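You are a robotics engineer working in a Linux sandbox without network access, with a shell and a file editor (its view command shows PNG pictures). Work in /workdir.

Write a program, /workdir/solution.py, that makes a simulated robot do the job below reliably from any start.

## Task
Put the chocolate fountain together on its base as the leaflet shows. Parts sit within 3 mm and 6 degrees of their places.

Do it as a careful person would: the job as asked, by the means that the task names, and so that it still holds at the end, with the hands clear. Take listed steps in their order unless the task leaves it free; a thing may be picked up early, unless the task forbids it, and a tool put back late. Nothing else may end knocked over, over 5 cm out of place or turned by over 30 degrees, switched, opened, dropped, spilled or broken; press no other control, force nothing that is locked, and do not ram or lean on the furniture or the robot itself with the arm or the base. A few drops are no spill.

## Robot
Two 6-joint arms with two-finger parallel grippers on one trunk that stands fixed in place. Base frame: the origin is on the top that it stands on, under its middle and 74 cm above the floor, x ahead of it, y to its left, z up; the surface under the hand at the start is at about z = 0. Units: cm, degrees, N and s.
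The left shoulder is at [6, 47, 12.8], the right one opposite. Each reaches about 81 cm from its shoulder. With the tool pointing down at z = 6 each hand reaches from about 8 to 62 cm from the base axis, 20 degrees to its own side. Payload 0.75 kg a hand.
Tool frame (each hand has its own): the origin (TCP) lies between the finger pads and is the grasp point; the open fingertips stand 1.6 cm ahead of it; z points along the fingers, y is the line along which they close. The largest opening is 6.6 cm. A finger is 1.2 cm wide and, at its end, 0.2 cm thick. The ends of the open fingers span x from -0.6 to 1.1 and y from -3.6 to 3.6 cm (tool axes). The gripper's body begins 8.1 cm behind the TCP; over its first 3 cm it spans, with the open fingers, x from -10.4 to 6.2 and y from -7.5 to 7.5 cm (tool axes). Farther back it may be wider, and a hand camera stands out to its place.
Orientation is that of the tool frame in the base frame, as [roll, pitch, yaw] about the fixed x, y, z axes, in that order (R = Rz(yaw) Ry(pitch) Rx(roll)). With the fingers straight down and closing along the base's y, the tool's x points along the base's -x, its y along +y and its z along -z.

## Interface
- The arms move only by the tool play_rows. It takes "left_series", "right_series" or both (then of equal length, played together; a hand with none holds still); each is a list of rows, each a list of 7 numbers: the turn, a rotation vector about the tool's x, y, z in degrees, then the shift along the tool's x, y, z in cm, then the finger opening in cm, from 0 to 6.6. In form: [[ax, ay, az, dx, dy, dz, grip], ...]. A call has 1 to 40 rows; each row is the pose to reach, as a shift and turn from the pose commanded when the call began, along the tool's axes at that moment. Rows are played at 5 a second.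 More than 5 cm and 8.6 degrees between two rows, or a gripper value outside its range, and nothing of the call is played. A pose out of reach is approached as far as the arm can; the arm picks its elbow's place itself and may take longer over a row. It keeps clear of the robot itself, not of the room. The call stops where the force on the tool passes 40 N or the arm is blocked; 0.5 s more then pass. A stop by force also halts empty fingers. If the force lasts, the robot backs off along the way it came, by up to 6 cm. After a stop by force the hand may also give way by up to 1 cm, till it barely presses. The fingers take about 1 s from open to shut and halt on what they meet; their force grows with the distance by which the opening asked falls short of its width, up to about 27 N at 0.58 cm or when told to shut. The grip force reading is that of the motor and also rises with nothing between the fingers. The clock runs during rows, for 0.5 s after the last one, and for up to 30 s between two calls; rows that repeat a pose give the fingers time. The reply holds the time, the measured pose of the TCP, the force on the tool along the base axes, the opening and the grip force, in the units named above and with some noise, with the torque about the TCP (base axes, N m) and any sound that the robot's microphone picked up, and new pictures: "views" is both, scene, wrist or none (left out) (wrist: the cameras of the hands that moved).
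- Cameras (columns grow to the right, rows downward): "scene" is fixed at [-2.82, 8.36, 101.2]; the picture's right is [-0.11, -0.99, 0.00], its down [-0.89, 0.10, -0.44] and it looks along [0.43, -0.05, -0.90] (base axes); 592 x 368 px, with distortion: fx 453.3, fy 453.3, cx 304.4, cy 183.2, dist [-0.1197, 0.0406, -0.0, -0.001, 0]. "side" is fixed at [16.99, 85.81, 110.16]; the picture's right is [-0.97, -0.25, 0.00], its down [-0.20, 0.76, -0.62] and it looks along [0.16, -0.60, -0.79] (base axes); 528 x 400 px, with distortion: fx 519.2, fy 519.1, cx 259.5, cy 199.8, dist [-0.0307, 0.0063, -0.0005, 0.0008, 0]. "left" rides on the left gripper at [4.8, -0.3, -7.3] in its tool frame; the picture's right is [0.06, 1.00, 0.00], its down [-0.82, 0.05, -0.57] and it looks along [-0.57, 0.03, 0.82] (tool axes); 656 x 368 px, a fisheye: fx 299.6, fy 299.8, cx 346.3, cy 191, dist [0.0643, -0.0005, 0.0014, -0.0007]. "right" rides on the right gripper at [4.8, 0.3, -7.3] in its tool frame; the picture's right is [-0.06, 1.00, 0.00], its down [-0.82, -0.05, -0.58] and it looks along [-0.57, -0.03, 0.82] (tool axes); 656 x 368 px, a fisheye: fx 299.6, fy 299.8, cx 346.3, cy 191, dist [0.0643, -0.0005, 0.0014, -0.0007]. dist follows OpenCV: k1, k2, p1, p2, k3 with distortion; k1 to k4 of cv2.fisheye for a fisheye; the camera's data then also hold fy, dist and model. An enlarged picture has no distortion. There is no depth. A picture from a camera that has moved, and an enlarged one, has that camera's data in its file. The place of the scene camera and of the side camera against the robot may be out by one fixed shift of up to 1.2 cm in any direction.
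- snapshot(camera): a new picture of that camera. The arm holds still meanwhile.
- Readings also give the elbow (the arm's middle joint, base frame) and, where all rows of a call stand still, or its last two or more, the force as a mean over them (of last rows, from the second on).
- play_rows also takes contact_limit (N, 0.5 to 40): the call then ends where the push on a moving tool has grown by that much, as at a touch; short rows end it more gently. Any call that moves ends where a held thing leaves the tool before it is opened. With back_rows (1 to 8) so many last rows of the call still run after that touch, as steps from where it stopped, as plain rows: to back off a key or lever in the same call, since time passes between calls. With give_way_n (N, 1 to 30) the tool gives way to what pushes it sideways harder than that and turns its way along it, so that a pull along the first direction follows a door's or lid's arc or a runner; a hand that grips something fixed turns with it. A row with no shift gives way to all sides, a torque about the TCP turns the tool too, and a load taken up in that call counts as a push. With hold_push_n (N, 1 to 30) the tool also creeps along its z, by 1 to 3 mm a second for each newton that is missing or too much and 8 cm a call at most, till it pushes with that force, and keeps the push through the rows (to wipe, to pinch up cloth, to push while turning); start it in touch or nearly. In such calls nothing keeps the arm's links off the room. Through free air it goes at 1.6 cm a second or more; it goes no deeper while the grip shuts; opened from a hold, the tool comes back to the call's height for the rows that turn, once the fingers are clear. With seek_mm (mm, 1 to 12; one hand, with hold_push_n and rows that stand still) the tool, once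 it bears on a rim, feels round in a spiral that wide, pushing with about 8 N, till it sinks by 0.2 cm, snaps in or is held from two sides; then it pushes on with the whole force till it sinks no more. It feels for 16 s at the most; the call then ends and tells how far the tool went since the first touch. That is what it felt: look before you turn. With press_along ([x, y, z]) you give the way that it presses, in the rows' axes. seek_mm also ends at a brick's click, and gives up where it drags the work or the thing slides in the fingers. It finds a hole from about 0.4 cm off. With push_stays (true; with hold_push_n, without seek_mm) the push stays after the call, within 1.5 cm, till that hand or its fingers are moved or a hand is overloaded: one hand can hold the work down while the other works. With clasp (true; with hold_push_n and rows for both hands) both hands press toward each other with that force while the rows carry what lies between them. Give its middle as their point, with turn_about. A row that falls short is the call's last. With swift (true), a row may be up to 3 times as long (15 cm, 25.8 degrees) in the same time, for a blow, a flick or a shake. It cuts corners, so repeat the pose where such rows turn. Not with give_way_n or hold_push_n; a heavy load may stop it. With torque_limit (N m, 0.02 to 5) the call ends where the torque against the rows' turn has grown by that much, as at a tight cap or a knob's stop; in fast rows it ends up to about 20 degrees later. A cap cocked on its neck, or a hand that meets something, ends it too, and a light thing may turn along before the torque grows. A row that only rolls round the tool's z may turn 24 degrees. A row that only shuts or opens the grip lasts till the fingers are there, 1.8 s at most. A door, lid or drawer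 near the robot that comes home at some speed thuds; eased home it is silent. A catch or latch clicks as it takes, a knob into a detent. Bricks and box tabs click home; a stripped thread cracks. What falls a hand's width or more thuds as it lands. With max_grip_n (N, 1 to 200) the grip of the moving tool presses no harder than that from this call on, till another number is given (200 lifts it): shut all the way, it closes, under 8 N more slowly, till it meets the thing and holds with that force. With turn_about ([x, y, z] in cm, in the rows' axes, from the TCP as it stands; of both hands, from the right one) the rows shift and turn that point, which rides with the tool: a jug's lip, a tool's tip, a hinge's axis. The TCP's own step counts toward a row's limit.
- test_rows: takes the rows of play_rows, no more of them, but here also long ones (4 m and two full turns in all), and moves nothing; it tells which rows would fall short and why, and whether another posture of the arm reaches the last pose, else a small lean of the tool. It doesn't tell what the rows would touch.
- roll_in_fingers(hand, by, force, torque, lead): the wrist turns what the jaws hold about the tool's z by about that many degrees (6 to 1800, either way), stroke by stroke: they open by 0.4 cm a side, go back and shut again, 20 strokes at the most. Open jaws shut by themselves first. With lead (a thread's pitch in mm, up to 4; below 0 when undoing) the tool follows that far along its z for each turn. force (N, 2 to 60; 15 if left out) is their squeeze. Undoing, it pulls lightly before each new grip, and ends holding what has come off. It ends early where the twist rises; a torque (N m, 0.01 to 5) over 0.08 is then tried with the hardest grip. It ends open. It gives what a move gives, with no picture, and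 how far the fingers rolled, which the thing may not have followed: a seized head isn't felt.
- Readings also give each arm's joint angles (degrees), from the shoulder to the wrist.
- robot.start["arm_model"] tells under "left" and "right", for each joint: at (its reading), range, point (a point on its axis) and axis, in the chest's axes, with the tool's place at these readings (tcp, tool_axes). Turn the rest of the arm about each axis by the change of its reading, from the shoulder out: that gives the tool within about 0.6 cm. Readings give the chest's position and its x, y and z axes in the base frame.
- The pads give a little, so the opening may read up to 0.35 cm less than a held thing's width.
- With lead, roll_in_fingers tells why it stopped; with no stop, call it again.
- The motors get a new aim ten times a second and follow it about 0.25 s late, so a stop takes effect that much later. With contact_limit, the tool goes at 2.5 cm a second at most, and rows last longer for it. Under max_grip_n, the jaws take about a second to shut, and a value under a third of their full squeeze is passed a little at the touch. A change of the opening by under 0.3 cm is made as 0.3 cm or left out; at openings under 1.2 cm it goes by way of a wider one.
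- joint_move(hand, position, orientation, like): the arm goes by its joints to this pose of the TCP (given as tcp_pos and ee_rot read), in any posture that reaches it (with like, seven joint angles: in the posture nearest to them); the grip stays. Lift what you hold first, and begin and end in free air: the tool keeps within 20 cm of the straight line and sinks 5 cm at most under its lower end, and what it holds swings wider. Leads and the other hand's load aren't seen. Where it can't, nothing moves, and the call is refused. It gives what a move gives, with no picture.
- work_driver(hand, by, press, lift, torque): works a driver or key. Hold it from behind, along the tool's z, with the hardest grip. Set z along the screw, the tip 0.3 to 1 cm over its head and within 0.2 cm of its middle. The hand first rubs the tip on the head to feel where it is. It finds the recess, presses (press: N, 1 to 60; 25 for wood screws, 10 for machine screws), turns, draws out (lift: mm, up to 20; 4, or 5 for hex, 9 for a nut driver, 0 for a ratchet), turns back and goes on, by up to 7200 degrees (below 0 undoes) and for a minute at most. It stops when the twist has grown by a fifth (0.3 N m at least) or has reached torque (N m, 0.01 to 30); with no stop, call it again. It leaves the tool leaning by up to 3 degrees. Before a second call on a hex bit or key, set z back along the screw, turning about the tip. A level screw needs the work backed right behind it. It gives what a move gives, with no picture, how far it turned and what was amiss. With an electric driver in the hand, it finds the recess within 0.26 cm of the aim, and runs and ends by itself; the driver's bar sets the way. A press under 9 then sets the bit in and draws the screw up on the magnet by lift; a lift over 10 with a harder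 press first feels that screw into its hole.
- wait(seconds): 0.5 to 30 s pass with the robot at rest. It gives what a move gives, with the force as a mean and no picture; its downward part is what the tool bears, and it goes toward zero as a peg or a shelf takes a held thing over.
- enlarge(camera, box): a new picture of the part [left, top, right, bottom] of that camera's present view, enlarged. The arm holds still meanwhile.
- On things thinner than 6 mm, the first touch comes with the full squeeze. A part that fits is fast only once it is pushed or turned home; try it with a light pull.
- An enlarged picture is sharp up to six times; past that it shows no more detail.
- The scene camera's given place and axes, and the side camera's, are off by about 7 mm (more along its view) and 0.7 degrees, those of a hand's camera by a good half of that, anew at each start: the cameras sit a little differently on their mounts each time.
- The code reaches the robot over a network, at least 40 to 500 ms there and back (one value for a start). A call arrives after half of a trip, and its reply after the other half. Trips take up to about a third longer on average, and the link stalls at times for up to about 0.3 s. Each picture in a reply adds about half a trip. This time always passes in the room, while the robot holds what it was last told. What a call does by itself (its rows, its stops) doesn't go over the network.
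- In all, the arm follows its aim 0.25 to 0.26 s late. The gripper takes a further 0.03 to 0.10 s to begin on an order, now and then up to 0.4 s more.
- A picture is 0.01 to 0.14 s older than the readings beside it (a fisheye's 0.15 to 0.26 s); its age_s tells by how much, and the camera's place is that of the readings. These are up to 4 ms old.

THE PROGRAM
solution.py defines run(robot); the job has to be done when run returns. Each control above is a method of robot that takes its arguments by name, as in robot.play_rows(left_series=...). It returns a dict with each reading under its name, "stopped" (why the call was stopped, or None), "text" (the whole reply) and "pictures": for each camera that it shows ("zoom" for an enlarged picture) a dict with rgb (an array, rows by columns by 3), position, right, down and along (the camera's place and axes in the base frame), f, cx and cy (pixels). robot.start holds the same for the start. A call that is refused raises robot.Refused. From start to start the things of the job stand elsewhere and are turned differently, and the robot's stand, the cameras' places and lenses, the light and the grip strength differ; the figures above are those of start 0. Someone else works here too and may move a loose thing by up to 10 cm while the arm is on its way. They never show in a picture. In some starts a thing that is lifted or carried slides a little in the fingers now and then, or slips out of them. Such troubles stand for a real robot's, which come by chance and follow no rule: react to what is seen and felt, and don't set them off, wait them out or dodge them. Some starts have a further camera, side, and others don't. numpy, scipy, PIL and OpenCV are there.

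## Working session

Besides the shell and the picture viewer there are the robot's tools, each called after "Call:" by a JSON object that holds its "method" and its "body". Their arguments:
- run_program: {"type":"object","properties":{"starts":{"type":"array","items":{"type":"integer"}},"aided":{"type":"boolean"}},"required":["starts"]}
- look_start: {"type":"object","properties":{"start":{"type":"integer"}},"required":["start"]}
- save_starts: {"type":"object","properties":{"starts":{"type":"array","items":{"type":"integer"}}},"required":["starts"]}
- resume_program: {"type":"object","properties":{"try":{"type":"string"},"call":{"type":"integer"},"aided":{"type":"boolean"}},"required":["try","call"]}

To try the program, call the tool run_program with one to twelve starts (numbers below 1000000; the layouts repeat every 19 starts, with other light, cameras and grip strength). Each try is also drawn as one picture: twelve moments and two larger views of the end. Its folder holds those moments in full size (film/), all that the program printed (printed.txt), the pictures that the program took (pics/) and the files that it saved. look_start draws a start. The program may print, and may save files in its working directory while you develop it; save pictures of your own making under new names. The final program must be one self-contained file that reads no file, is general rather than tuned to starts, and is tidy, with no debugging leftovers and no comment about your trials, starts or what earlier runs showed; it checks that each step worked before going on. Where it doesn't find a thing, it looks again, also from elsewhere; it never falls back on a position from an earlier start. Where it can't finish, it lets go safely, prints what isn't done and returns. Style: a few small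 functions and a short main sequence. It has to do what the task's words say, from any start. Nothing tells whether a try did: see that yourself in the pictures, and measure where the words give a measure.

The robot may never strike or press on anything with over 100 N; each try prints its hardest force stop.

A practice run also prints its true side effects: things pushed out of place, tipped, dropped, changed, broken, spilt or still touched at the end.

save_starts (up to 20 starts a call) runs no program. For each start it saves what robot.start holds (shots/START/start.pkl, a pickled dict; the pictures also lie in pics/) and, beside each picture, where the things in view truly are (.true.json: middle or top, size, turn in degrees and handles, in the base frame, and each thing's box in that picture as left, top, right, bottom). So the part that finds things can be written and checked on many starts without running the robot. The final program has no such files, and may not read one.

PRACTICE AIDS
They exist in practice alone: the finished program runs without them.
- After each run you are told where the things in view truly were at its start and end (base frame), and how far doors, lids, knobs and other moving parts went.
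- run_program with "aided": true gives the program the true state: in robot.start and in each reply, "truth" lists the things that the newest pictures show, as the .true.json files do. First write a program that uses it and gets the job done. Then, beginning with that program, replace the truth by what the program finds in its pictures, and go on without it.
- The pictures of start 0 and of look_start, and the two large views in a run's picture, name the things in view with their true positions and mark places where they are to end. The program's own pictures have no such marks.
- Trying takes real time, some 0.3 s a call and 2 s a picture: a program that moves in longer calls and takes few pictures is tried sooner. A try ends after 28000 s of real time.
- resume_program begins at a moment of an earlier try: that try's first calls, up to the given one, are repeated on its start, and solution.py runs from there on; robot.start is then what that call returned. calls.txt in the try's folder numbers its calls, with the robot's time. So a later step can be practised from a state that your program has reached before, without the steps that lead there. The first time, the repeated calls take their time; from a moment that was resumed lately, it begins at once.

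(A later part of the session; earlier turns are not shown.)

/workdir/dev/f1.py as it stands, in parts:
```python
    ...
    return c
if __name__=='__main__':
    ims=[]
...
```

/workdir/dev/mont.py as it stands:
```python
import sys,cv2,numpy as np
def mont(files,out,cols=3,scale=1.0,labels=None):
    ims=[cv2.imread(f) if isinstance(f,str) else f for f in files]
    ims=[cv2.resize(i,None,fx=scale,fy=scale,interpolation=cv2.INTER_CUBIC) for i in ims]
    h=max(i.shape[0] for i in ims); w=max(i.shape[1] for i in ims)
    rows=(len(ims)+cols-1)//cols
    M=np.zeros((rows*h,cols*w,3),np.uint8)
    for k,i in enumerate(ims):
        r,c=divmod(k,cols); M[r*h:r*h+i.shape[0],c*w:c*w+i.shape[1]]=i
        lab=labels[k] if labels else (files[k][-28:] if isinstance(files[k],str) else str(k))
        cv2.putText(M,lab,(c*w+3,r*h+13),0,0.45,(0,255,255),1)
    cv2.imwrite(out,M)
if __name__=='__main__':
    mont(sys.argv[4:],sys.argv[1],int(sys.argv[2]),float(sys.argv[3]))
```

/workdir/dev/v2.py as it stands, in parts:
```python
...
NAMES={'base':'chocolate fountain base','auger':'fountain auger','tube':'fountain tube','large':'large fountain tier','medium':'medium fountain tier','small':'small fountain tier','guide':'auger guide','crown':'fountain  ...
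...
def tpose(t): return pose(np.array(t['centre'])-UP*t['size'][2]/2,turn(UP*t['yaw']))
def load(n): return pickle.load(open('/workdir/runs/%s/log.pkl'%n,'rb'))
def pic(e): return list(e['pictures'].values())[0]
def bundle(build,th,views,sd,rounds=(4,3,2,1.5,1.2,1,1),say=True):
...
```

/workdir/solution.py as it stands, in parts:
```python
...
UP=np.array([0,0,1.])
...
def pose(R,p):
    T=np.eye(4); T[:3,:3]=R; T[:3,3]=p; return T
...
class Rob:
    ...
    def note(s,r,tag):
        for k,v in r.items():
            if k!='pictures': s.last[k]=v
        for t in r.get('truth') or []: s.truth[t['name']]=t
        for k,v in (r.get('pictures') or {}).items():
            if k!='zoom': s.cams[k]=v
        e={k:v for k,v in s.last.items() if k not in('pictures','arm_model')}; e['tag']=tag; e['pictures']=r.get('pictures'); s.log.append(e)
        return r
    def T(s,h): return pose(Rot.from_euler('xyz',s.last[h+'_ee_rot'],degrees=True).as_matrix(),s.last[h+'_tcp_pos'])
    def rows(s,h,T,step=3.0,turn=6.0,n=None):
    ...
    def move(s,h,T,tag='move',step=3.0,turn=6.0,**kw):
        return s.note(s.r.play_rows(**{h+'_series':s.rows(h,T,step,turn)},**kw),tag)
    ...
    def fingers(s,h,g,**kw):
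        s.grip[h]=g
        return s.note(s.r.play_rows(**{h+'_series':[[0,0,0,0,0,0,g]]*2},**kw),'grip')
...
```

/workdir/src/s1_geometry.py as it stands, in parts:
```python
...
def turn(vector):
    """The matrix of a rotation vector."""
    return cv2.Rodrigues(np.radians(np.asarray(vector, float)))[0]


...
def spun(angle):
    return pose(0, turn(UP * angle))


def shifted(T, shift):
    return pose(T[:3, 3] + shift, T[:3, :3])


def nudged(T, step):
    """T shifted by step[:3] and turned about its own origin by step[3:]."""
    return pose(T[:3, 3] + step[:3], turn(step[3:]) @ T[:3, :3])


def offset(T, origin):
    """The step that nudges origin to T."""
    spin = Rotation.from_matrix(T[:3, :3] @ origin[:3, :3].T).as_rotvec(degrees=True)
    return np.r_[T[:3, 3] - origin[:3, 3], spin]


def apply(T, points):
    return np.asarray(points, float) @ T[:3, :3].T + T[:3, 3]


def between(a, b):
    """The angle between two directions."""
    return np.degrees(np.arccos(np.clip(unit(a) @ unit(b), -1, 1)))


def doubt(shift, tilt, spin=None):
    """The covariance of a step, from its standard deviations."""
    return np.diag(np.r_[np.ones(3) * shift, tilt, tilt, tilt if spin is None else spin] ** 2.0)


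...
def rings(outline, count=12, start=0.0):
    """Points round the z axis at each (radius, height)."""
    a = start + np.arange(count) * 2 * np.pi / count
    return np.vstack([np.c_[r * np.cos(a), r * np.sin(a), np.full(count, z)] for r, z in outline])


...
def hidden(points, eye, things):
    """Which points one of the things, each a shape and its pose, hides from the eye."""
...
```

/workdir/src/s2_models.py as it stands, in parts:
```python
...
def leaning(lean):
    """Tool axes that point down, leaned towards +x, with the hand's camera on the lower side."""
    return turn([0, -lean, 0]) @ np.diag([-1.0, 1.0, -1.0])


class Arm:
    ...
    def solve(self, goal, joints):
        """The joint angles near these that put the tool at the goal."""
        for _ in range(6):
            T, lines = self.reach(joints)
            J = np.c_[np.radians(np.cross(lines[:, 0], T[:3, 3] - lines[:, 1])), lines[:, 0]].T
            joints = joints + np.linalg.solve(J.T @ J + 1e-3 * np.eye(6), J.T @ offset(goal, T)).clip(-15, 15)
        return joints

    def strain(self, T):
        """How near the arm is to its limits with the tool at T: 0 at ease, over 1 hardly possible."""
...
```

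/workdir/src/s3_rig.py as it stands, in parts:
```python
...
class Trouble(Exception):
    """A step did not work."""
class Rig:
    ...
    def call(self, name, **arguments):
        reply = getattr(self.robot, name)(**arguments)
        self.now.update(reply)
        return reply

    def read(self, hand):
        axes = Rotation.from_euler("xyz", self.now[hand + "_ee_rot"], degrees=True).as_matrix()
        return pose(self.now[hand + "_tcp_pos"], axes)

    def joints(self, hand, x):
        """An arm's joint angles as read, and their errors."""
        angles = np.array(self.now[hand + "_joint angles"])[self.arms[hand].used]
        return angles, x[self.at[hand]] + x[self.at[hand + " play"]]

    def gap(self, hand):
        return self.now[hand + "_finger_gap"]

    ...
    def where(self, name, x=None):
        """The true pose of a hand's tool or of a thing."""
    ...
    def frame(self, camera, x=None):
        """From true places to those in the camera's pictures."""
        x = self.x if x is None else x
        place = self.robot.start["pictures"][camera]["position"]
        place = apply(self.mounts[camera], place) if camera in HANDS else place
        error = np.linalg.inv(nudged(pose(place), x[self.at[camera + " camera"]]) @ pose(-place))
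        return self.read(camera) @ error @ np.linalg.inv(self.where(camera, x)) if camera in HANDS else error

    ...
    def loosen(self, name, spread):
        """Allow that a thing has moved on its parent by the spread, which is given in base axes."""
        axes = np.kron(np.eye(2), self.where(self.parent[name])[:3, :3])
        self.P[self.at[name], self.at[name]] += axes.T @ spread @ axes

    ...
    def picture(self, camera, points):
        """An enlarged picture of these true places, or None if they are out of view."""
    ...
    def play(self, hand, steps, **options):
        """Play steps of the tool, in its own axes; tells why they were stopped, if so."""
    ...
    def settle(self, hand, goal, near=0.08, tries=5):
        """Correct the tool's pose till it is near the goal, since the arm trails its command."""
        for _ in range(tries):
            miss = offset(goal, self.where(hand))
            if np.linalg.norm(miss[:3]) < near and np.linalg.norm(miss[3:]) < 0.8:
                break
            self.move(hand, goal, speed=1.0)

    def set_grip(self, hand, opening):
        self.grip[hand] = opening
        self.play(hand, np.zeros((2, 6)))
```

```bash
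cd /workdir; cat > src/s4_paths.py <<'E'


# ---------------------------------------------------------------- ways through the room

BOARD = 1.0  # the height of the parts board's top


def other(hand):
    return HANDS[hand == "left"]


def held(rig, hand):
    return [name for name, parent in rig.parent.items() if parent == hand]


def balls(opening):
    """Balls (x, y, z, radius) that fill a hand, in the tool frame."""
    on_finger = HAND_BALLS[:, 2:3] > -7
    return HAND_BALLS + on_finger * np.sign(HAND_BALLS) * [0, (opening - OPEN) / 2, 0, 0]


class Room:
    """What a hand has to keep clear of: the table, what stands behind it, the things and the other hand."""

    def __init__(self, rig, hand, but=(), opening=None, others=None):
        self.balls = balls(opening or rig.gap(hand))
        self.body = len(self.balls)
        for name in set(held(rig, hand)) - set(but):
            corners = apply(np.linalg.inv(rig.where(hand)) @ rig.where(name), SHAPES[name].corners)
            self.balls = np.r_[self.balls, np.c_[corners, np.zeros(len(corners))]]
        things = [name for name, parent in rig.parent.items() if parent != hand and name not in but]
        self.drums = [(np.linalg.inv(rig.where(n)), *SHAPES[n].corners.max(0)[[0, 2]]) for n in things]
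        self.drums.append((np.eye(4), 7.0, 100.0))
        self.wall = rig.where("base")[0, 3] + 18 if "base" in rig.parent else 50.0
        others = [rig.where(other(hand))] if others is None else others
        self.others = np.array([np.r_[apply(T, ball[:3]), ball[3]] for T in others for ball in HAND_BALLS]).reshape(-1, 4)

    def crowding(self, poses, margin=2.5):
        """How near the hand comes to anything at these poses: 0 if clear by the margin, over 1 if it touches."""
        points = np.vstack([apply(T, self.balls[:, :3]) for T in poses])
        sizes = np.tile(self.balls[:, 3], len(poses))
        gaps = [points[:, 2] - BOARD + 0.7 * margin, self.wall - points[:, 0] + 0.5 * np.maximum(points[:, 2] - 17, 0)]
        for back, radius, height in self.drums:
            x, y, z = apply(back, points).T
            outside = np.array([np.hypot(x, y) - radius, np.maximum(z - height, -z)])
            gaps.append(np.linalg.norm(np.maximum(outside, 0), axis=0) + np.minimum(outside.max(0), 0))
        apart = np.linalg.norm(points[:, None] - self.others[:, :3], axis=2) - self.others[:, 3] - margin
        gaps.append(apart.min(1, initial=99))
        return np.sum(np.maximum(1 - (np.array(gaps) - sizes).min(1) / margin, 0) ** 2)


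def along(start, goal, count=10):
    return [nudged(start, offset(goal, start) * u) for u in np.arange(1, count + 1) / count]


def raised(T, height):
    return shifted(T, UP * max(height - T[2, 3], 0))


def travel(rig, hand, goal, speed=3.0):
    """Go to a pose by the lowest way that is clear."""
    room, start = Room(rig, hand), rig.where(hand)

    def cost(route):
        poses = [T for a, b in zip([start, *route], route) for T in along(a, b, 12)]
        detour = sum(np.linalg.norm(offset(b, a)[:3]) for a, b in zip([start, *route], route))
        return 4 * room.crowding(poses, 3.5) + max(map(rig.arms[hand].strain, poses[::3])) + 0.004 * detour

    routes = [[raised(start, low), raised(goal, high), goal] for low in range(0, 42, 5) for high in {0, low}]
    for stop in min(routes, key=cost):
        if abs(offset(stop, rig.where(hand))).max() > 1.0:
            rig.move(hand, stop, speed)


def park(rig, hand):
    """Take a hand out of the way and out of the cameras' view."""
    side = np.sign(rig.arms[hand].shoulder[1])
    travel(rig, hand, pose(rig.arms[hand].shoulder + [20, 10 * side, 15], turn(UP * 27 * side) @ leaning(0)), 3.8)


def viewpoint(rig, hand, focus, bearing, lean, distance):
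    """The tool's pose from which its camera sees the focus between the fingers."""
    axes = turn(UP * bearing) @ leaning(lean)
    eye = apply(rig.mounts[hand], rig.robot.start["pictures"][hand]["position"])
    return pose(focus - axes @ (eye + distance * (turn([0, -24, 0]) @ UP)), axes)


def watch(rig, hand, focus, bearing, lean=28, others=None, ignore=()):
    """Bring a hand's camera to a free view of the focus, looking along the bearing if it can."""
    room = Room(rig, hand, others=others)
    solids = list(rig.solids(but=(*HANDS, "base", *ignore)).values())
    eye = apply(rig.mounts[hand], rig.robot.start["pictures"][hand]["position"])

    def cost(view):
        T = viewpoint(rig, hand, focus, bearing + view[0], lean + view[1], view[2])
        blocked = hidden(focus + rings([(2.5, -1), (2.5, 1)], 4), apply(T, eye), solids).mean()
        return 4 * room.crowding([T], 4.0) + 2 * rig.arms[hand].strain(T) + 3 * blocked + np.abs(view - [0, 0, 27]) @ [0.008, 0.02, 0.04]

    best = min(np.array(list(product(range(-180, 180, 15), (-10, 0, 10), (27, 31, 35, 40)))), key=cost)
    travel(rig, hand, viewpoint(rig, hand, focus, bearing + best[0], lean + best[1], best[2]), 3.8)


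def heading(way):
    return np.degrees(np.arctan2(way[1], way[0]))
E
cat > src/s6_job.py <<'E'


# ---------------------------------------------------------------- picking up

def grasp(name, bearing, lean):
    """The tool's pose on a part, in the part's frame."""
    axes = turn(UP * bearing) @ leaning(lean)
    return pose(UP * PARTS[name].hold - axes @ PAD, axes)


def backed(T, distance):
    return T @ pose(-UP * distance)


def opening(name):
    return min(PARTS[name].width + 2.2, OPEN)


def over(name):
    """The height from which a part is lowered onto the fountain."""
    return {"auger": 4.5, "tube": 22.3}.get(name, 17.6)


def turns(name):
    """The angles about its axis at which a part fits."""
    return range(0, 360, 90 if name == "auger" else 15)


def placing_cost(rig, room, hand, name, onto, hold):
    poses = [onto @ pose(UP * height) @ hold for height in (over(name), PARTS[name].seat)]
    return sum(map(rig.arms[hand].strain, poses)) + 2 * room.crowding([*poses, backed(poses[1], 7)])


def fountain(rig):
    return [name for name, parent in rig.parent.items() if "base" in (name, parent)]


def plan_grasp(rig, name):
    """The hand, and its pose on the part, with which picking up and placing are easiest."""
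    part, T, plans = PARTS[name], rig.where(name), []
    for hand in HANDS:
        picking = Room(rig, hand, [name], opening(name), others=[])
        placing, onto, now = Room(rig, hand, [name, *fountain(rig)], others=[]), rig.where(part.onto), rig.where(hand)
        for lean in range(part.leans[0], part.leans[1] + 1, 5):
            ends = {b: placing_cost(rig, placing, hand, name, onto, grasp(name, b, lean)) for b in range(0, 360, 15)}
            for bearing in ends:
                G = T @ grasp(name, bearing, lean)
                poses = [G, backed(G, 5), backed(G, 10), shifted(G, UP * 8)]
                cost = sum(map(rig.arms[hand].strain, poses)) / 2 + 3 * picking.crowding(poses) + 0.01 * lean
                cost += min(ends[(bearing + a) % 360] for a in turns(name)) + 0.002 * between(G[:3, 1], now[:3, 1])
                plans.append((cost, hand, grasp(name, bearing, lean)))
    return min(plans, key=lambda plan: plan[0])[1:]


def pick(rig, name):
    """Take a part and lift it a little; gives the hand."""
    hand = None
    for _ in range(2):
        was, (hand, hold) = hand, plan_grasp(rig, name)
        if hand != was:
            park(rig, other(hand))
        rig.grip[hand] = opening(name)
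        travel(rig, hand, backed(rig.where(name) @ hold, 10))
        if not rig.look(hand, [name]):
            raise Trouble("it is not where it was")
    rig.move(hand, backed(rig.where(name) @ hold, 4), speed=1.5)
    if not rig.look(hand, [name]):
        raise Trouble("it is not where it was")
    rig.move(hand, backed(rig.where(name) @ hold, 1), speed=1.0)
    rig.settle(hand, rig.where(name) @ hold, near=0.1)
    rig.set_grip(hand, 0.0)
    if not -0.45 < rig.gap(hand) - PARTS[name].width < 0.15:
        raise Trouble("the fingers did not close on it properly")
    rig.put(name, hand, rig.where(name), doubt(0.15, 2.0))
    rig.move(hand, shifted(rig.where(hand), UP * 3), speed=0.8)
    if not rig.look(hand, [name]):
        raise Trouble("it is not in the hand")
    return hand


# ---------------------------------------------------------------- putting on

class Placing:
    """A held part on its way down the fountain's axis."""

    def __init__(self, rig, hand, name):
        self.rig, self.hand, self.name, self.part = rig, hand, name, PARTS[name]
        room, onto = Room(rig, hand, fountain(rig) + [name], others=[]), rig.where(self.part.onto)

        def cost(angle):
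            hold = spun(angle) @ self.hold()
            swing = between((onto @ hold)[:3, 1], rig.where(hand)[:3, 1])
            return placing_cost(rig, room, hand, name, onto, hold) + 0.001 * swing

        self.angle = min(turns(name), key=cost)

    def hold(self):
        return np.linalg.inv(self.rig.where(self.name)) @ self.rig.where(self.hand)

    def goal(self, height):
        """The tool's pose that has the part on the axis at this height."""
        return self.rig.where(self.part.onto) @ pose(UP * height) @ spun(self.angle) @ self.hold()

    def foot(self):
        return apply(np.linalg.inv(self.rig.where(self.part.onto)), self.rig.where(self.name)[:3, 3])

    def look(self):
        """Look with both hands' cameras; tells how far that changed the belief about the part's foot."""
        rig, before = self.rig, self.foot()
        rig.loosen(self.name, doubt(0.06, 0.8))
        reach = max(SHAPES[self.name].corners[:, 0].max(), 3.0) + 0.7
        points = apply(rig.where(self.name), rings([(reach, -2.5), (reach, 5)]))
        names = list(dict.fromkeys([self.name, self.part.onto, "base"]))
        seen = rig.look(other(self.hand), names, points) + rig.look(self.hand, names, points)
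        if self.name not in seen:
            raise Trouble("it is not in the hand")
        return np.linalg.norm(self.foot() - before)

    def line_up(self, height):
        for _ in range(3):
            self.rig.settle(self.hand, self.goal(height), near=0.12, tries=3)
            if self.look() < 0.12:
                break

    def lower(self, height, step=0.3):
        """Go down till the height is reached or the arm falls behind its command; gives by how much."""
        behind = 0.0
        while self.foot()[2] > height and behind < 1.2:
            before = self.foot()[2]
            self.rig.move(self.hand, self.goal(before - step), speed=step)
            behind = max(behind + step - (before - self.foot()[2]), 0.0)
        return behind


def place(rig, hand, name):
    part, placing = PARTS[name], Placing(rig, hand, name)
    top, bottom = placing.goal(over(name)), placing.goal(part.seat)
    focus = apply(rig.where(part.onto), UP * ((part.gates[0] + part.gates[-1]) / 2 + 0.5))
    watch(rig, other(hand), focus, heading(-top[:3, 2]), others=[top, bottom, rig.where(hand)], ignore=fountain(rig))
    rig.look(other(hand), list(dict.fromkeys(["base", part.onto])))
    travel(rig, hand, placing.goal(over(name)), speed=2.0)
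    rig.loosen(name, doubt(0.2, 2.0))
    placing.line_up(over(name))
    for gate in part.gates:
        placing.lower(gate + 1.6, step=0.8)
        placing.line_up(gate + 0.7)
        behind = placing.lower(gate - 0.45)
        if placing.foot()[2] > gate - 0.4:
            rig.move(hand, shifted(rig.where(hand), UP * (behind - 0.5)))
            axis = -rig.where(hand)[2, :3]
            rig.play(hand, np.zeros((2, 6)), hold_push_n=5, seek_mm=4, press_along=axis.tolist())
            placing.look()
    placing.lower(part.seat + 1.0, step=0.6)
    behind = placing.lower(part.seat - 1)
    rig.move(hand, shifted(rig.where(hand), UP * (behind - 0.3)))
    rig.set_grip(hand, opening(name))
    rig.put(name, "base", rig.where(name), doubt(0.25, 2.0))
    rig.move(hand, backed(rig.where(hand), 9), speed=1.5)
    rig.look(other(hand), [name, part.onto])
    rig.look(hand, [name, part.onto])


def calibrate(rig):
    """Learn the arms' errors from views of the base, and how its square pin is turned."""
    for hand in HANDS:
        focus = apply(rig.where("base"), UP * 6)
        for bearing, lean in ((35, 25), (-35, 25), (0, 12)):
            watch(rig, hand, focus, heading(focus - rig.arms[hand].shoulder) + bearing, lean)
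            rig.look(hand, ["base"])
        rig.look(hand, ["base", "pin"], focus + rings([(3.2, -1.5), (3.2, 1)]))
        park(rig, hand)


def run(robot):
    rig = Rig(robot)
    for hand in HANDS:
        rig.see(hand, dict(robot.start["pictures"][hand]), hand)
    for hand in HANDS:
        park(rig, hand)
    survey(rig)
    calibrate(rig)
    for name in PARTS:
        try:
            place(rig, pick(rig, name), name)
        except Trouble as trouble:
            print(name, trouble)
            return
    for hand in HANDS:
        park(rig, hand)
E
cat > dev/debug.py <<'E'


# ================================================================ development log
import pickle as _pk, time as _tm, traceback as _tb, inspect as _in
_NAMES={'base':'chocolate fountain base','auger':'fountain auger','tube':'fountain tube','large':'large fountain tier','medium':'medium fountain tier','small':'small fountain tier','guide':'auger guide','crown':'fountain crown'}
_LOG=[]; _TRUTH={}; _RIG=[]; _N=[0]; _PICS=[]
def _stack():
    f=_in.currentframe().f_back; out=[]
    while f is not None:
        n=f.f_code.co_name
        if n=='run' and out: break
        if not n.startswith(('_','<')) and n not in('call','play'): out.append(n)
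        f=f.f_back
    return '/'.join(out[::-1])
def _state(rig):
    return {n:rig.where(n) for n in list(rig.parent)+list(HANDS)}
_call=Rig.call
def _call2(self,name,**kw):
    if not _RIG: _RIG.append(self)
    r=_call(self,name,**kw); _N[0]+=1
    for t in r.get('truth') or []: _TRUTH[t['name']]=t
    e={k:v for k,v in self.now.items() if k not in('pictures','arm_model','truth')}
    e.update(kind='call',n=_N[0],call=name,args=kw,stack=_stack(),truth=r.get('truth'),state=_state(self),parent=dict(self.parent),cpu=_tm.process_time(),x=self.x.copy())
    for k,p in (r.get('pictures') or {}).items(): _keep(p); e['pic']=p['_id']
    _LOG.append(e); return r
Rig.call=_call2
def _keep(p):
    if '_id' not in p:
        p['_id']=len(_PICS); q={k:v for k,v in p.items() if isinstance(k,str) and k not in('rgb','gradients','half')}; q['jpg']=cv2.imencode('.jpg',p['rgb'][...,::-1],[1,97,cv2.IMWRITE_JPEG_SAMPLING_FACTOR,cv2.IMWRITE_JPEG_SAMPLING_FACTOR_444])[1]; _PICS.append(q)
_see=Rig.see; _locate=locate; _LAST=[None]
def locate(picture,shape,T,spread,others=()):
    f=_locate(picture,shape,T,spread,others); _LAST[0]=(T,spread,tuple(f)); return f
def _see2(self,camera,picture,name,*a,**k):
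    _keep(picture); fr=self.frame(camera); solids={n:fr@S for n,S in _state(self).items()}
    ok=_see(self,camera,picture,name,*a,**k)
    _LOG.append(dict(kind='see',n=_N[0],camera=camera,name=name,pic=picture['_id'],T=_LAST[0][0],spread=_LAST[0][1],fit=_LAST[0][2],ok=ok,solids=solids,gaps={h:self.gap(h) for h in HANDS},stack=_stack(),state=_state(self),x=self.x.copy(),sd=np.sqrt(np.abs(np.diag(self.P)))))
    return ok
Rig.see=_see2
_run=run
def run(robot):
    for t in robot.start.get('truth') or []: _TRUTH[t['name']]=t
    try: _run(robot)
    except Exception: print(_tb.format_exc()[-900:])
    finally:
        _pk.dump(dict(log=_LOG,pics=_PICS,at=_RIG[0].at if _RIG else None),open('log.pkl','wb'))
        print('calls',_N[0],'pics',len(_PICS),'cpu',round(_tm.process_time()),'clock',_RIG[0].now['clock'] if _RIG else 0)
E
cat > dev/aided_survey.py <<'E'


def survey(rig):
    rig.call("snapshot",camera="scene")
    if "side" in rig.robot.start["pictures"]: rig.call("snapshot",camera="side")
    b=np.array(_TRUTH[_NAMES['base']]['centre'])
    for dy in (-31,0,31): rig.picture("scene",b+np.array(list(product((-19,19),(dy-18,dy+18),(-5,3)))))
    for name in ["base",*PARTS]:
        t=_TRUTH[_NAMES[name]]; T=pose(np.array(t['centre'])-UP*t['size'][2]/2,turn(UP*t['yaw']))
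        flat=name in("base","auger")
        rig.put(name,None,T,doubt([1,1,0.1 if flat else 0.4],0.2 if name=="base" else 1 if flat else 4+t['tilt']/2,5 if name=="auger" else 0.01))
        rig.look("scene",[name])
    rig.put("pin","base",rig.where("base")@pose(UP*5)@spun(30),doubt(0.01,0.1,26))
E
cat > build.sh <<'E'
#!/bin/bash
cd /workdir; cat src/s*.py "$@" > solution.py; python3 -c "import ast;ast.parse(open('/workdir/solution.py').read())"; wc -l solution.py
E
chmod +x build.sh; ./build.sh dev/aided_survey.py dev/debug.py
cat > dev/fake.py <<'E'
"""kinematic stand-in for the robot: no pictures (fits are stubbed), to shake out planning bugs"""
from v2 import *
import time
class Fake:
    def __init__(s,n):
        s.start=pickle.load(open(f'/workdir/shots/{n}/start.pkl','rb')); s.arms={h:Arm(s.start,h) for h in HANDS}
        s.q={h:s.arms[h].rest.copy() for h in HANDS}; s.gap=dict.fromkeys(HANDS,6.6); s.width=0; s.worst=[]; s.clock=0
        s.th={}
        for f in glob.glob(f'/workdir/shots/{n}/pics/*.true.json'):
            for t in json.load(open(f))['things']: s.th[t['name']]=t
    def reply(s):
        r={'stopped':None,'clock':s.clock}
        for h in HANDS:
            T=s.arms[h].reach(s.q[h])[0]; r[h+'_tcp_pos']=T[:3,3]; r[h+'_ee_rot']=Rotation.from_matrix(T[:3,:3]).as_euler('xyz',degrees=True)
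            r[h+'_joint angles']=list(np.insert(s.q[h],2,0)); r[h+'_finger_gap']=s.gap[h]
        return r
    def play_rows(s,**kw):
        for h in HANDS:
            rows=kw.get(h+'_series')
            if rows:
                assert len(rows)<=40
                a=s.arms[h]; T0=a.reach(s.q[h])[0]; prev=np.eye(4); rg=np.array(s.start['arm_model'][h]['range'])[a.used]
                for r in rows:
                    D=pose(r[3:6],turn(r[:3])); o=offset(D,prev); prev=D
                    assert np.linalg.norm(o[:3])<=5 and np.linalg.norm(o[3:])<=8.6,o
                    q=a.solve(T0@D,s.q[h]); s.worst.append((np.abs(q-s.q[h]).max(),np.minimum(q-rg[:,0],rg[:,1]-q).min(),q[2],abs(q[4]),h,q.round(0))); s.q[h]=q
                s.gap[h]=max(rows[-1][6],s.width); s.clock+=len(rows)/5+.5
        return s.reply()
def go(n):
    R=Fake(n); rig=Rig(R); Rig.look=lambda s,c,names,points=None: list(names); out=[]
    for h in HANDS: park(rig,h)
    for k in ['base',*PARTS]: rig.put(k,None,tpose(R.th[NAMES[k]]),doubt(1,1))
    rig.put('pin','base',rig.where('base')@pose(UP*5),doubt(.01,.1))
    calibrate(rig)
    def rep(k):
        w=R.worst; out.append('%s dq%.0f lim%.0f elb%.0f j5%.0f'%(k,max(x[0] for x in w),min(x[1] for x in w),min(x[2] for x in w),min(x[3] for x in w))); R.worst=[]
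    rep('cal')
    for k in PARTS:
        R.width=PARTS[k].width-.1; h=pick(rig,k); lean=between(rig.where(h)[:3,2],-UP)
        pl=Placing.lower
        def low(s,height,step=.3):
            if height<s.part.seat: s.rig.move(s.hand,s.goal(s.part.seat)); return .3
            return pl(s,height,step)
        Placing.lower=low; place(rig,h,k); Placing.lower=pl; rep('%s %s%.0f'%(k[:3],h[0].upper(),lean))
    print(n,round(R.clock),' | '.join(out))
if __name__=='__main__':
    for n in sys.argv[1:]: t=time.time(); go(int(n))
    print(time.time()-t)
E
cd dev; OMP_NUM_THREADS=1 python3 fake.py 0 1 2 3
```

```text
986 solution.py
0 374 cal dq14 lim25 elb59 j555 | aug L20 dq9 lim23 elb48 j563 | tub R60 dq18 lim20 elb44 j528 | lar L35 dq13 lim25 elb68 j535 | med R45 dq8 lim26 elb48 j536 | sma R50 dq9 lim26 elb55 j535 | gui L25 dq10 lim26 elb60 j538 | cro L25 dq6 lim26 elb50 j539
1 373 cal dq16 lim24 elb57 j556 | aug L20 dq9 lim26 elb66 j562 | tub L45 dq22 lim12 elb14 j549 | lar L35 dq5 lim26 elb65 j534 | med R45 dq14 lim26 elb53 j536 | sma R45 dq9 lim19 elb54 j537 | gui L25 dq10 lim24 elb70 j546 | cro L25 dq9 lim26 elb63 j543
2 371 cal dq15 lim24 elb65 j555 | aug L20 dq10 lim26 elb58 j562 | tub L40 dq10 lim23 elb51 j544 | lar L35 dq25 lim26 elb66 j538 | med L45 dq8 lim20 elb54 j533 | sma R45 dq8 lim26 elb50 j536 | gui L25 dq9 lim26 elb64 j540 | cro L25 dq9 lim26 elb63 j538
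3 377 cal dq13 lim18 elb52 j555 | aug L20 dq8 lim26 elb60 j561 | tub L40 dq8 lim26 elb56 j541 | lar L35 dq24 lim24 elb59 j538 | med R45 dq11 lim23 elb55 j534 | sma R45 dq7 lim26 elb58 j539 | gui L25 dq8 lim26 elb56 j538 | cro R45 dq10 lim26 elb57 j531
13.738381385803223
```

Call:
{"method": "run_program", "body": {"starts": [12,17,0], "aided": true}}

```text
start 12: the program ran to its end; ended at 304 s after 247 calls; force stops 0; side effects: fountain medium is still touched; picture: runs/007_start12/film.png
truly, at the start (base frame, cm): chocolate fountain base middle [35.3, 14.2, 4.9], turned -87.0 degrees; fountain auger middle [39.5, 29.5, 8.9], turned -87.0 degrees; fountain tube middle [43.6, -4.0, 8.5], turned 90.0 degrees; large fountain tier middle [33.3, 39.6, 2.6], turned -16.0 degrees; medium fountain tier middle [29.6, -19.7, 2.6], turned 87.0 degrees; small fountain tier middle [45.2, -22.0, 2.6], turned 64.0 degrees; auger guide middle [34.7, 27.3, 1.9], turned 22.0 degrees; fountain crown middle [29.1, -6.6, 2.8], turned -93.0 degrees; blue parts board middle [34.3, 14.2, 1.2], turned -87.0 degrees; fountain leaflet middle [66.3, 19.9, 28.6], turned -90.0 degrees; waffle iron lid middle [72.0, -9.9, 24.2], turned to -0.0 degrees (shut 0.0, open 100.0); waffle iron cord middle [68.0, -27.0, 16.9]; waffle iron middle [72.0, -11.6, 18.9], turned 180.0 degrees; waffle iron plug middle [69.0, -32.3, 24.3], turned 180.0 degrees
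truly, at the end (base frame, cm): chocolate fountain base middle [35.3, 14.2, 4.9], turned -87.0 degrees; fountain auger middle [35.3, 14.2, 13.9], turned -87.0 degrees; fountain tube middle [35.2, 14.2, 13.5], turned 110.0 degrees; large fountain tier middle [35.2, 14.3, 11.7], turned 4.0 degrees; medium fountain tier middle [29.7, -19.6, 4.1], turned 87.0 degrees; small fountain tier middle [45.2, -22.0, 2.6], turned 64.0 degrees; auger guide middle [34.7, 27.3, 1.9], turned 22.0 degrees; fountain crown middle [29.1, -6.6, 2.8], turned -93.0 degrees; blue parts board middle [34.3, 14.2, 1.2], turned -87.0 degrees; fountain leaflet middle [66.3, 19.9, 28.6], turned -90.0 degrees; waffle iron lid middle [72.0, -9.9, 24.2], turned to -0.0 degrees (shut 0.0, open 100.0); waffle iron middle [72.0, -11.6, 18.9], turned 180.0 degrees; waffle iron cord middle [68.0, -27.0, 16.9]; waffle iron dial middle [77.8, -1.3, 18.9], turned to 0.0 degrees (shut 0.0, open 90.0); waffle iron plug middle [69.0, -32.3, 24.3], turned 180.0 degrees
truly, parts that move: waffle iron lid turns from 0 (shut) to 100 (open) degrees: -0 at the start, -0 to -0 on the way, -0 at the end; waffle iron dial turns from 0 (shut) to 90 (open) degrees: 0 at the start, 0 to 0 on the way, 0 at the end; top baking drawer slides from 0 (shut) to 392 (open) mm: 0 at the start, 0 to 0 on the way, 0 at the end
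^^^^^^^^^^
  File "solution.py", line 706, in travel
    rig.move(hand, stop, speed)
    ~~~~~~~~^^^^^^^^^^^^^^^^^^^
  File "solution.py", line 622, in move
    return self.play(hand, steps + steps[-1:], **options)
           ~~~~~~~~~^^^^^^^^^^^^^^^^^^^^^^^^^^^^^^^^^^^^^
  File "solution.py", line 601, in play
    stopped = self.call("play_rows", **{hand + "_series": rows}, **options)["stopped"]
              ~~~~~~~~~^^^^^^^^^^^^^^^^^^^^^^^^^^^^^^^^^^^^^^^^^^^^^^^^^^^^
  File "solution.py", line 960, in _call2
    r=_call(self,name,**kw); _N[0]+=1
  File "solution.py", line 483, in call
    reply = getattr(self.robot, name)(**arguments)
           ~~~~~~~~~~~~^^
Refused: row 10 steps farther than a row can; nothing moved

calls 246 pics 67 cpu 21 clock 304.0

start 17: the program ran to its end; ended at 611 s after 454 calls; force stops 0; side effects: none; picture: runs/007_start17/film.png
truly, at the start (base frame, cm): chocolate fountain base middle [34.2, 4.5, 4.9], turned 14.0 degrees; fountain auger middle [41.1, 19.3, 8.9], turned -88.0 degrees; fountain tube middle [36.8, -11.1, 8.5], turned 87.0 degrees; large fountain tier middle [25.1, 33.1, 2.6], turned -47.0 degrees; medium fountain tier middle [30.2, -26.1, 2.6], turned 53.0 degrees; small fountain tier middle [46.3, -21.6, 2.6], turned 17.0 degrees; auger guide middle [33.7, 18.9, 1.9], turned -31.0 degrees; fountain crown middle [26.9, -12.4, 2.8], turned 5.0 degrees; blue parts board middle [35.5, 4.1, 1.2], turned -88.0 degrees; fountain leaflet middle [64.7, 22.5, 28.6], turned -93.0 degrees; waffle iron cord middle [68.0, -27.0, 16.9]; waffle iron plug middle [69.0, -32.3, 24.3], turned 180.0 degrees; waffle iron lid middle [72.0, -9.9, 24.2], turned to -0.0 degrees (shut 0.0, open 100.0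); waffle iron middle [72.0, -11.6, 18.9], turned 180.0 degrees
truly, at the end (base frame, cm): chocolate fountain base middle [34.2, 4.5, 4.9], turned 14.0 degrees; fountain auger middle [34.2, 4.5, 13.9], turned -165.0 degrees; fountain tube middle [34.2, 4.5, 13.5], turned 92.0 degrees; large fountain tier middle [34.2, 4.5, 11.7], turned -41.0 degrees; medium fountain tier middle [34.2, 4.5, 14.9], turned 31.0 degrees; small fountain tier middle [34.2, 4.5, 18.1], turned 81.0 degrees; auger guide middle [34.2, 4.5, 21.3], turned -15.0 degrees; fountain crown middle [34.2, 4.5, 21.4], turned -16.0 degrees
truly, parts that move: waffle iron lid turns from 0 (shut) to 100 (open) degrees: -0 at the start, -0 to -0 on the way, -0 at the end; waffle iron dial turns from 0 (shut) to 90 (open) degrees: 0 at the start, 0 to 0 on the way, 0 at the end; top baking drawer slides from 0 (shut) to 392 (open) mm: 0 at the start, 0 to 0 on the way, 0 at the end
calls 454 pics 124 cpu 37 clock 610.6

start 0: the program ran to its end; ended at 61 s after 47 calls; force stops 0; side effects: fountain auger is still touched; picture: runs/007_start0/film.png
truly, at the start (base frame, cm): chocolate fountain base middle [37.4, 8.8, 4.9], turned -88.0 degrees; fountain auger middle [41.7, 24.0, 8.9], turned -88.0 degrees; fountain tube middle [50.8, -4.0, 8.5], turned 89.0 degrees; large fountain tier middle [24.7, 28.8, 2.6], turned 11.0 degrees; medium fountain tier middle [30.6, -25.4, 2.6], turned -175.0 degrees; small fountain tier middle [49.5, -24.7, 2.6], turned 162.0 degrees; auger guide middle [46.7, 29.8, 1.9], turned -135.0 degrees; fountain crown middle [22.2, -3.2, 2.3], turned 143.0 degrees; blue parts board middle [36.4, 8.8, 1.2], turned -88.0 degrees; fountain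 leaflet middle [67.4, 20.9, 28.6], turned -97.0 degrees; waffle iron lid middle [72.0, -9.9, 24.2], turned to -0.0 degrees (shut 0.0, open 100.0); waffle iron middle [72.0, -11.6, 18.9], turned 180.0 degrees; waffle iron cord middle [68.0, -27.0, 16.9]; waffle iron plug middle [69.0, -32.3, 24.3], turned 180.0 degrees; waffle iron dial middle [77.8, -1.3, 18.9], turned to 0.0 degrees (shut 0.0, open 90.0)
truly, at the end (base frame, cm): chocolate fountain base middle [37.4, 8.8, 4.9], turned -88.0 degrees; fountain auger middle [41.3, 24.2, 9.3], turned -91.0 degrees; fountain tube middle [50.8, -4.0, 8.5], turned 89.0 degrees; large fountain tier middle [24.7, 28.8, 2.6], turned 11.0 degrees; medium fountain tier middle [30.6, -25.4, 2.6], turned -175.0 degrees; small fountain tier middle [49.5, -24.7, 2.6], turned 162.0 degrees; auger guide middle [46.7, 29.8, 1.9], turned -135.0 degrees; fountain crown middle [22.2, -3.2, 2.3], turned 143.0 degrees; blue parts board middle [36.4, 8.8, 1.2], turned -88.0 degrees; fountain leaflet middle [67.4, 20.9, 28.6], turned -97.0 degrees; top baking drawer middle [79.0, 20.6, 0.3], slid to 0.0 (shut 0.0, open 39.2)
truly, parts that move: waffle iron lid turns from 0 (shut) to 100 (open) degrees: -0 at the start, -0 to -0 on the way, -0 at the end; waffle iron dial turns from 0 (shut) to 90 (open) degrees: 0 at the start, 0 to 0 on the way, 0 at the end; top baking drawer slides from 0 (shut) to 392 (open) mm: 0 at the start, 0 to 0 on the way, 0 at the end
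auger it is not in the hand
calls 47 pics 27 cpu 8 clock 60.8
```

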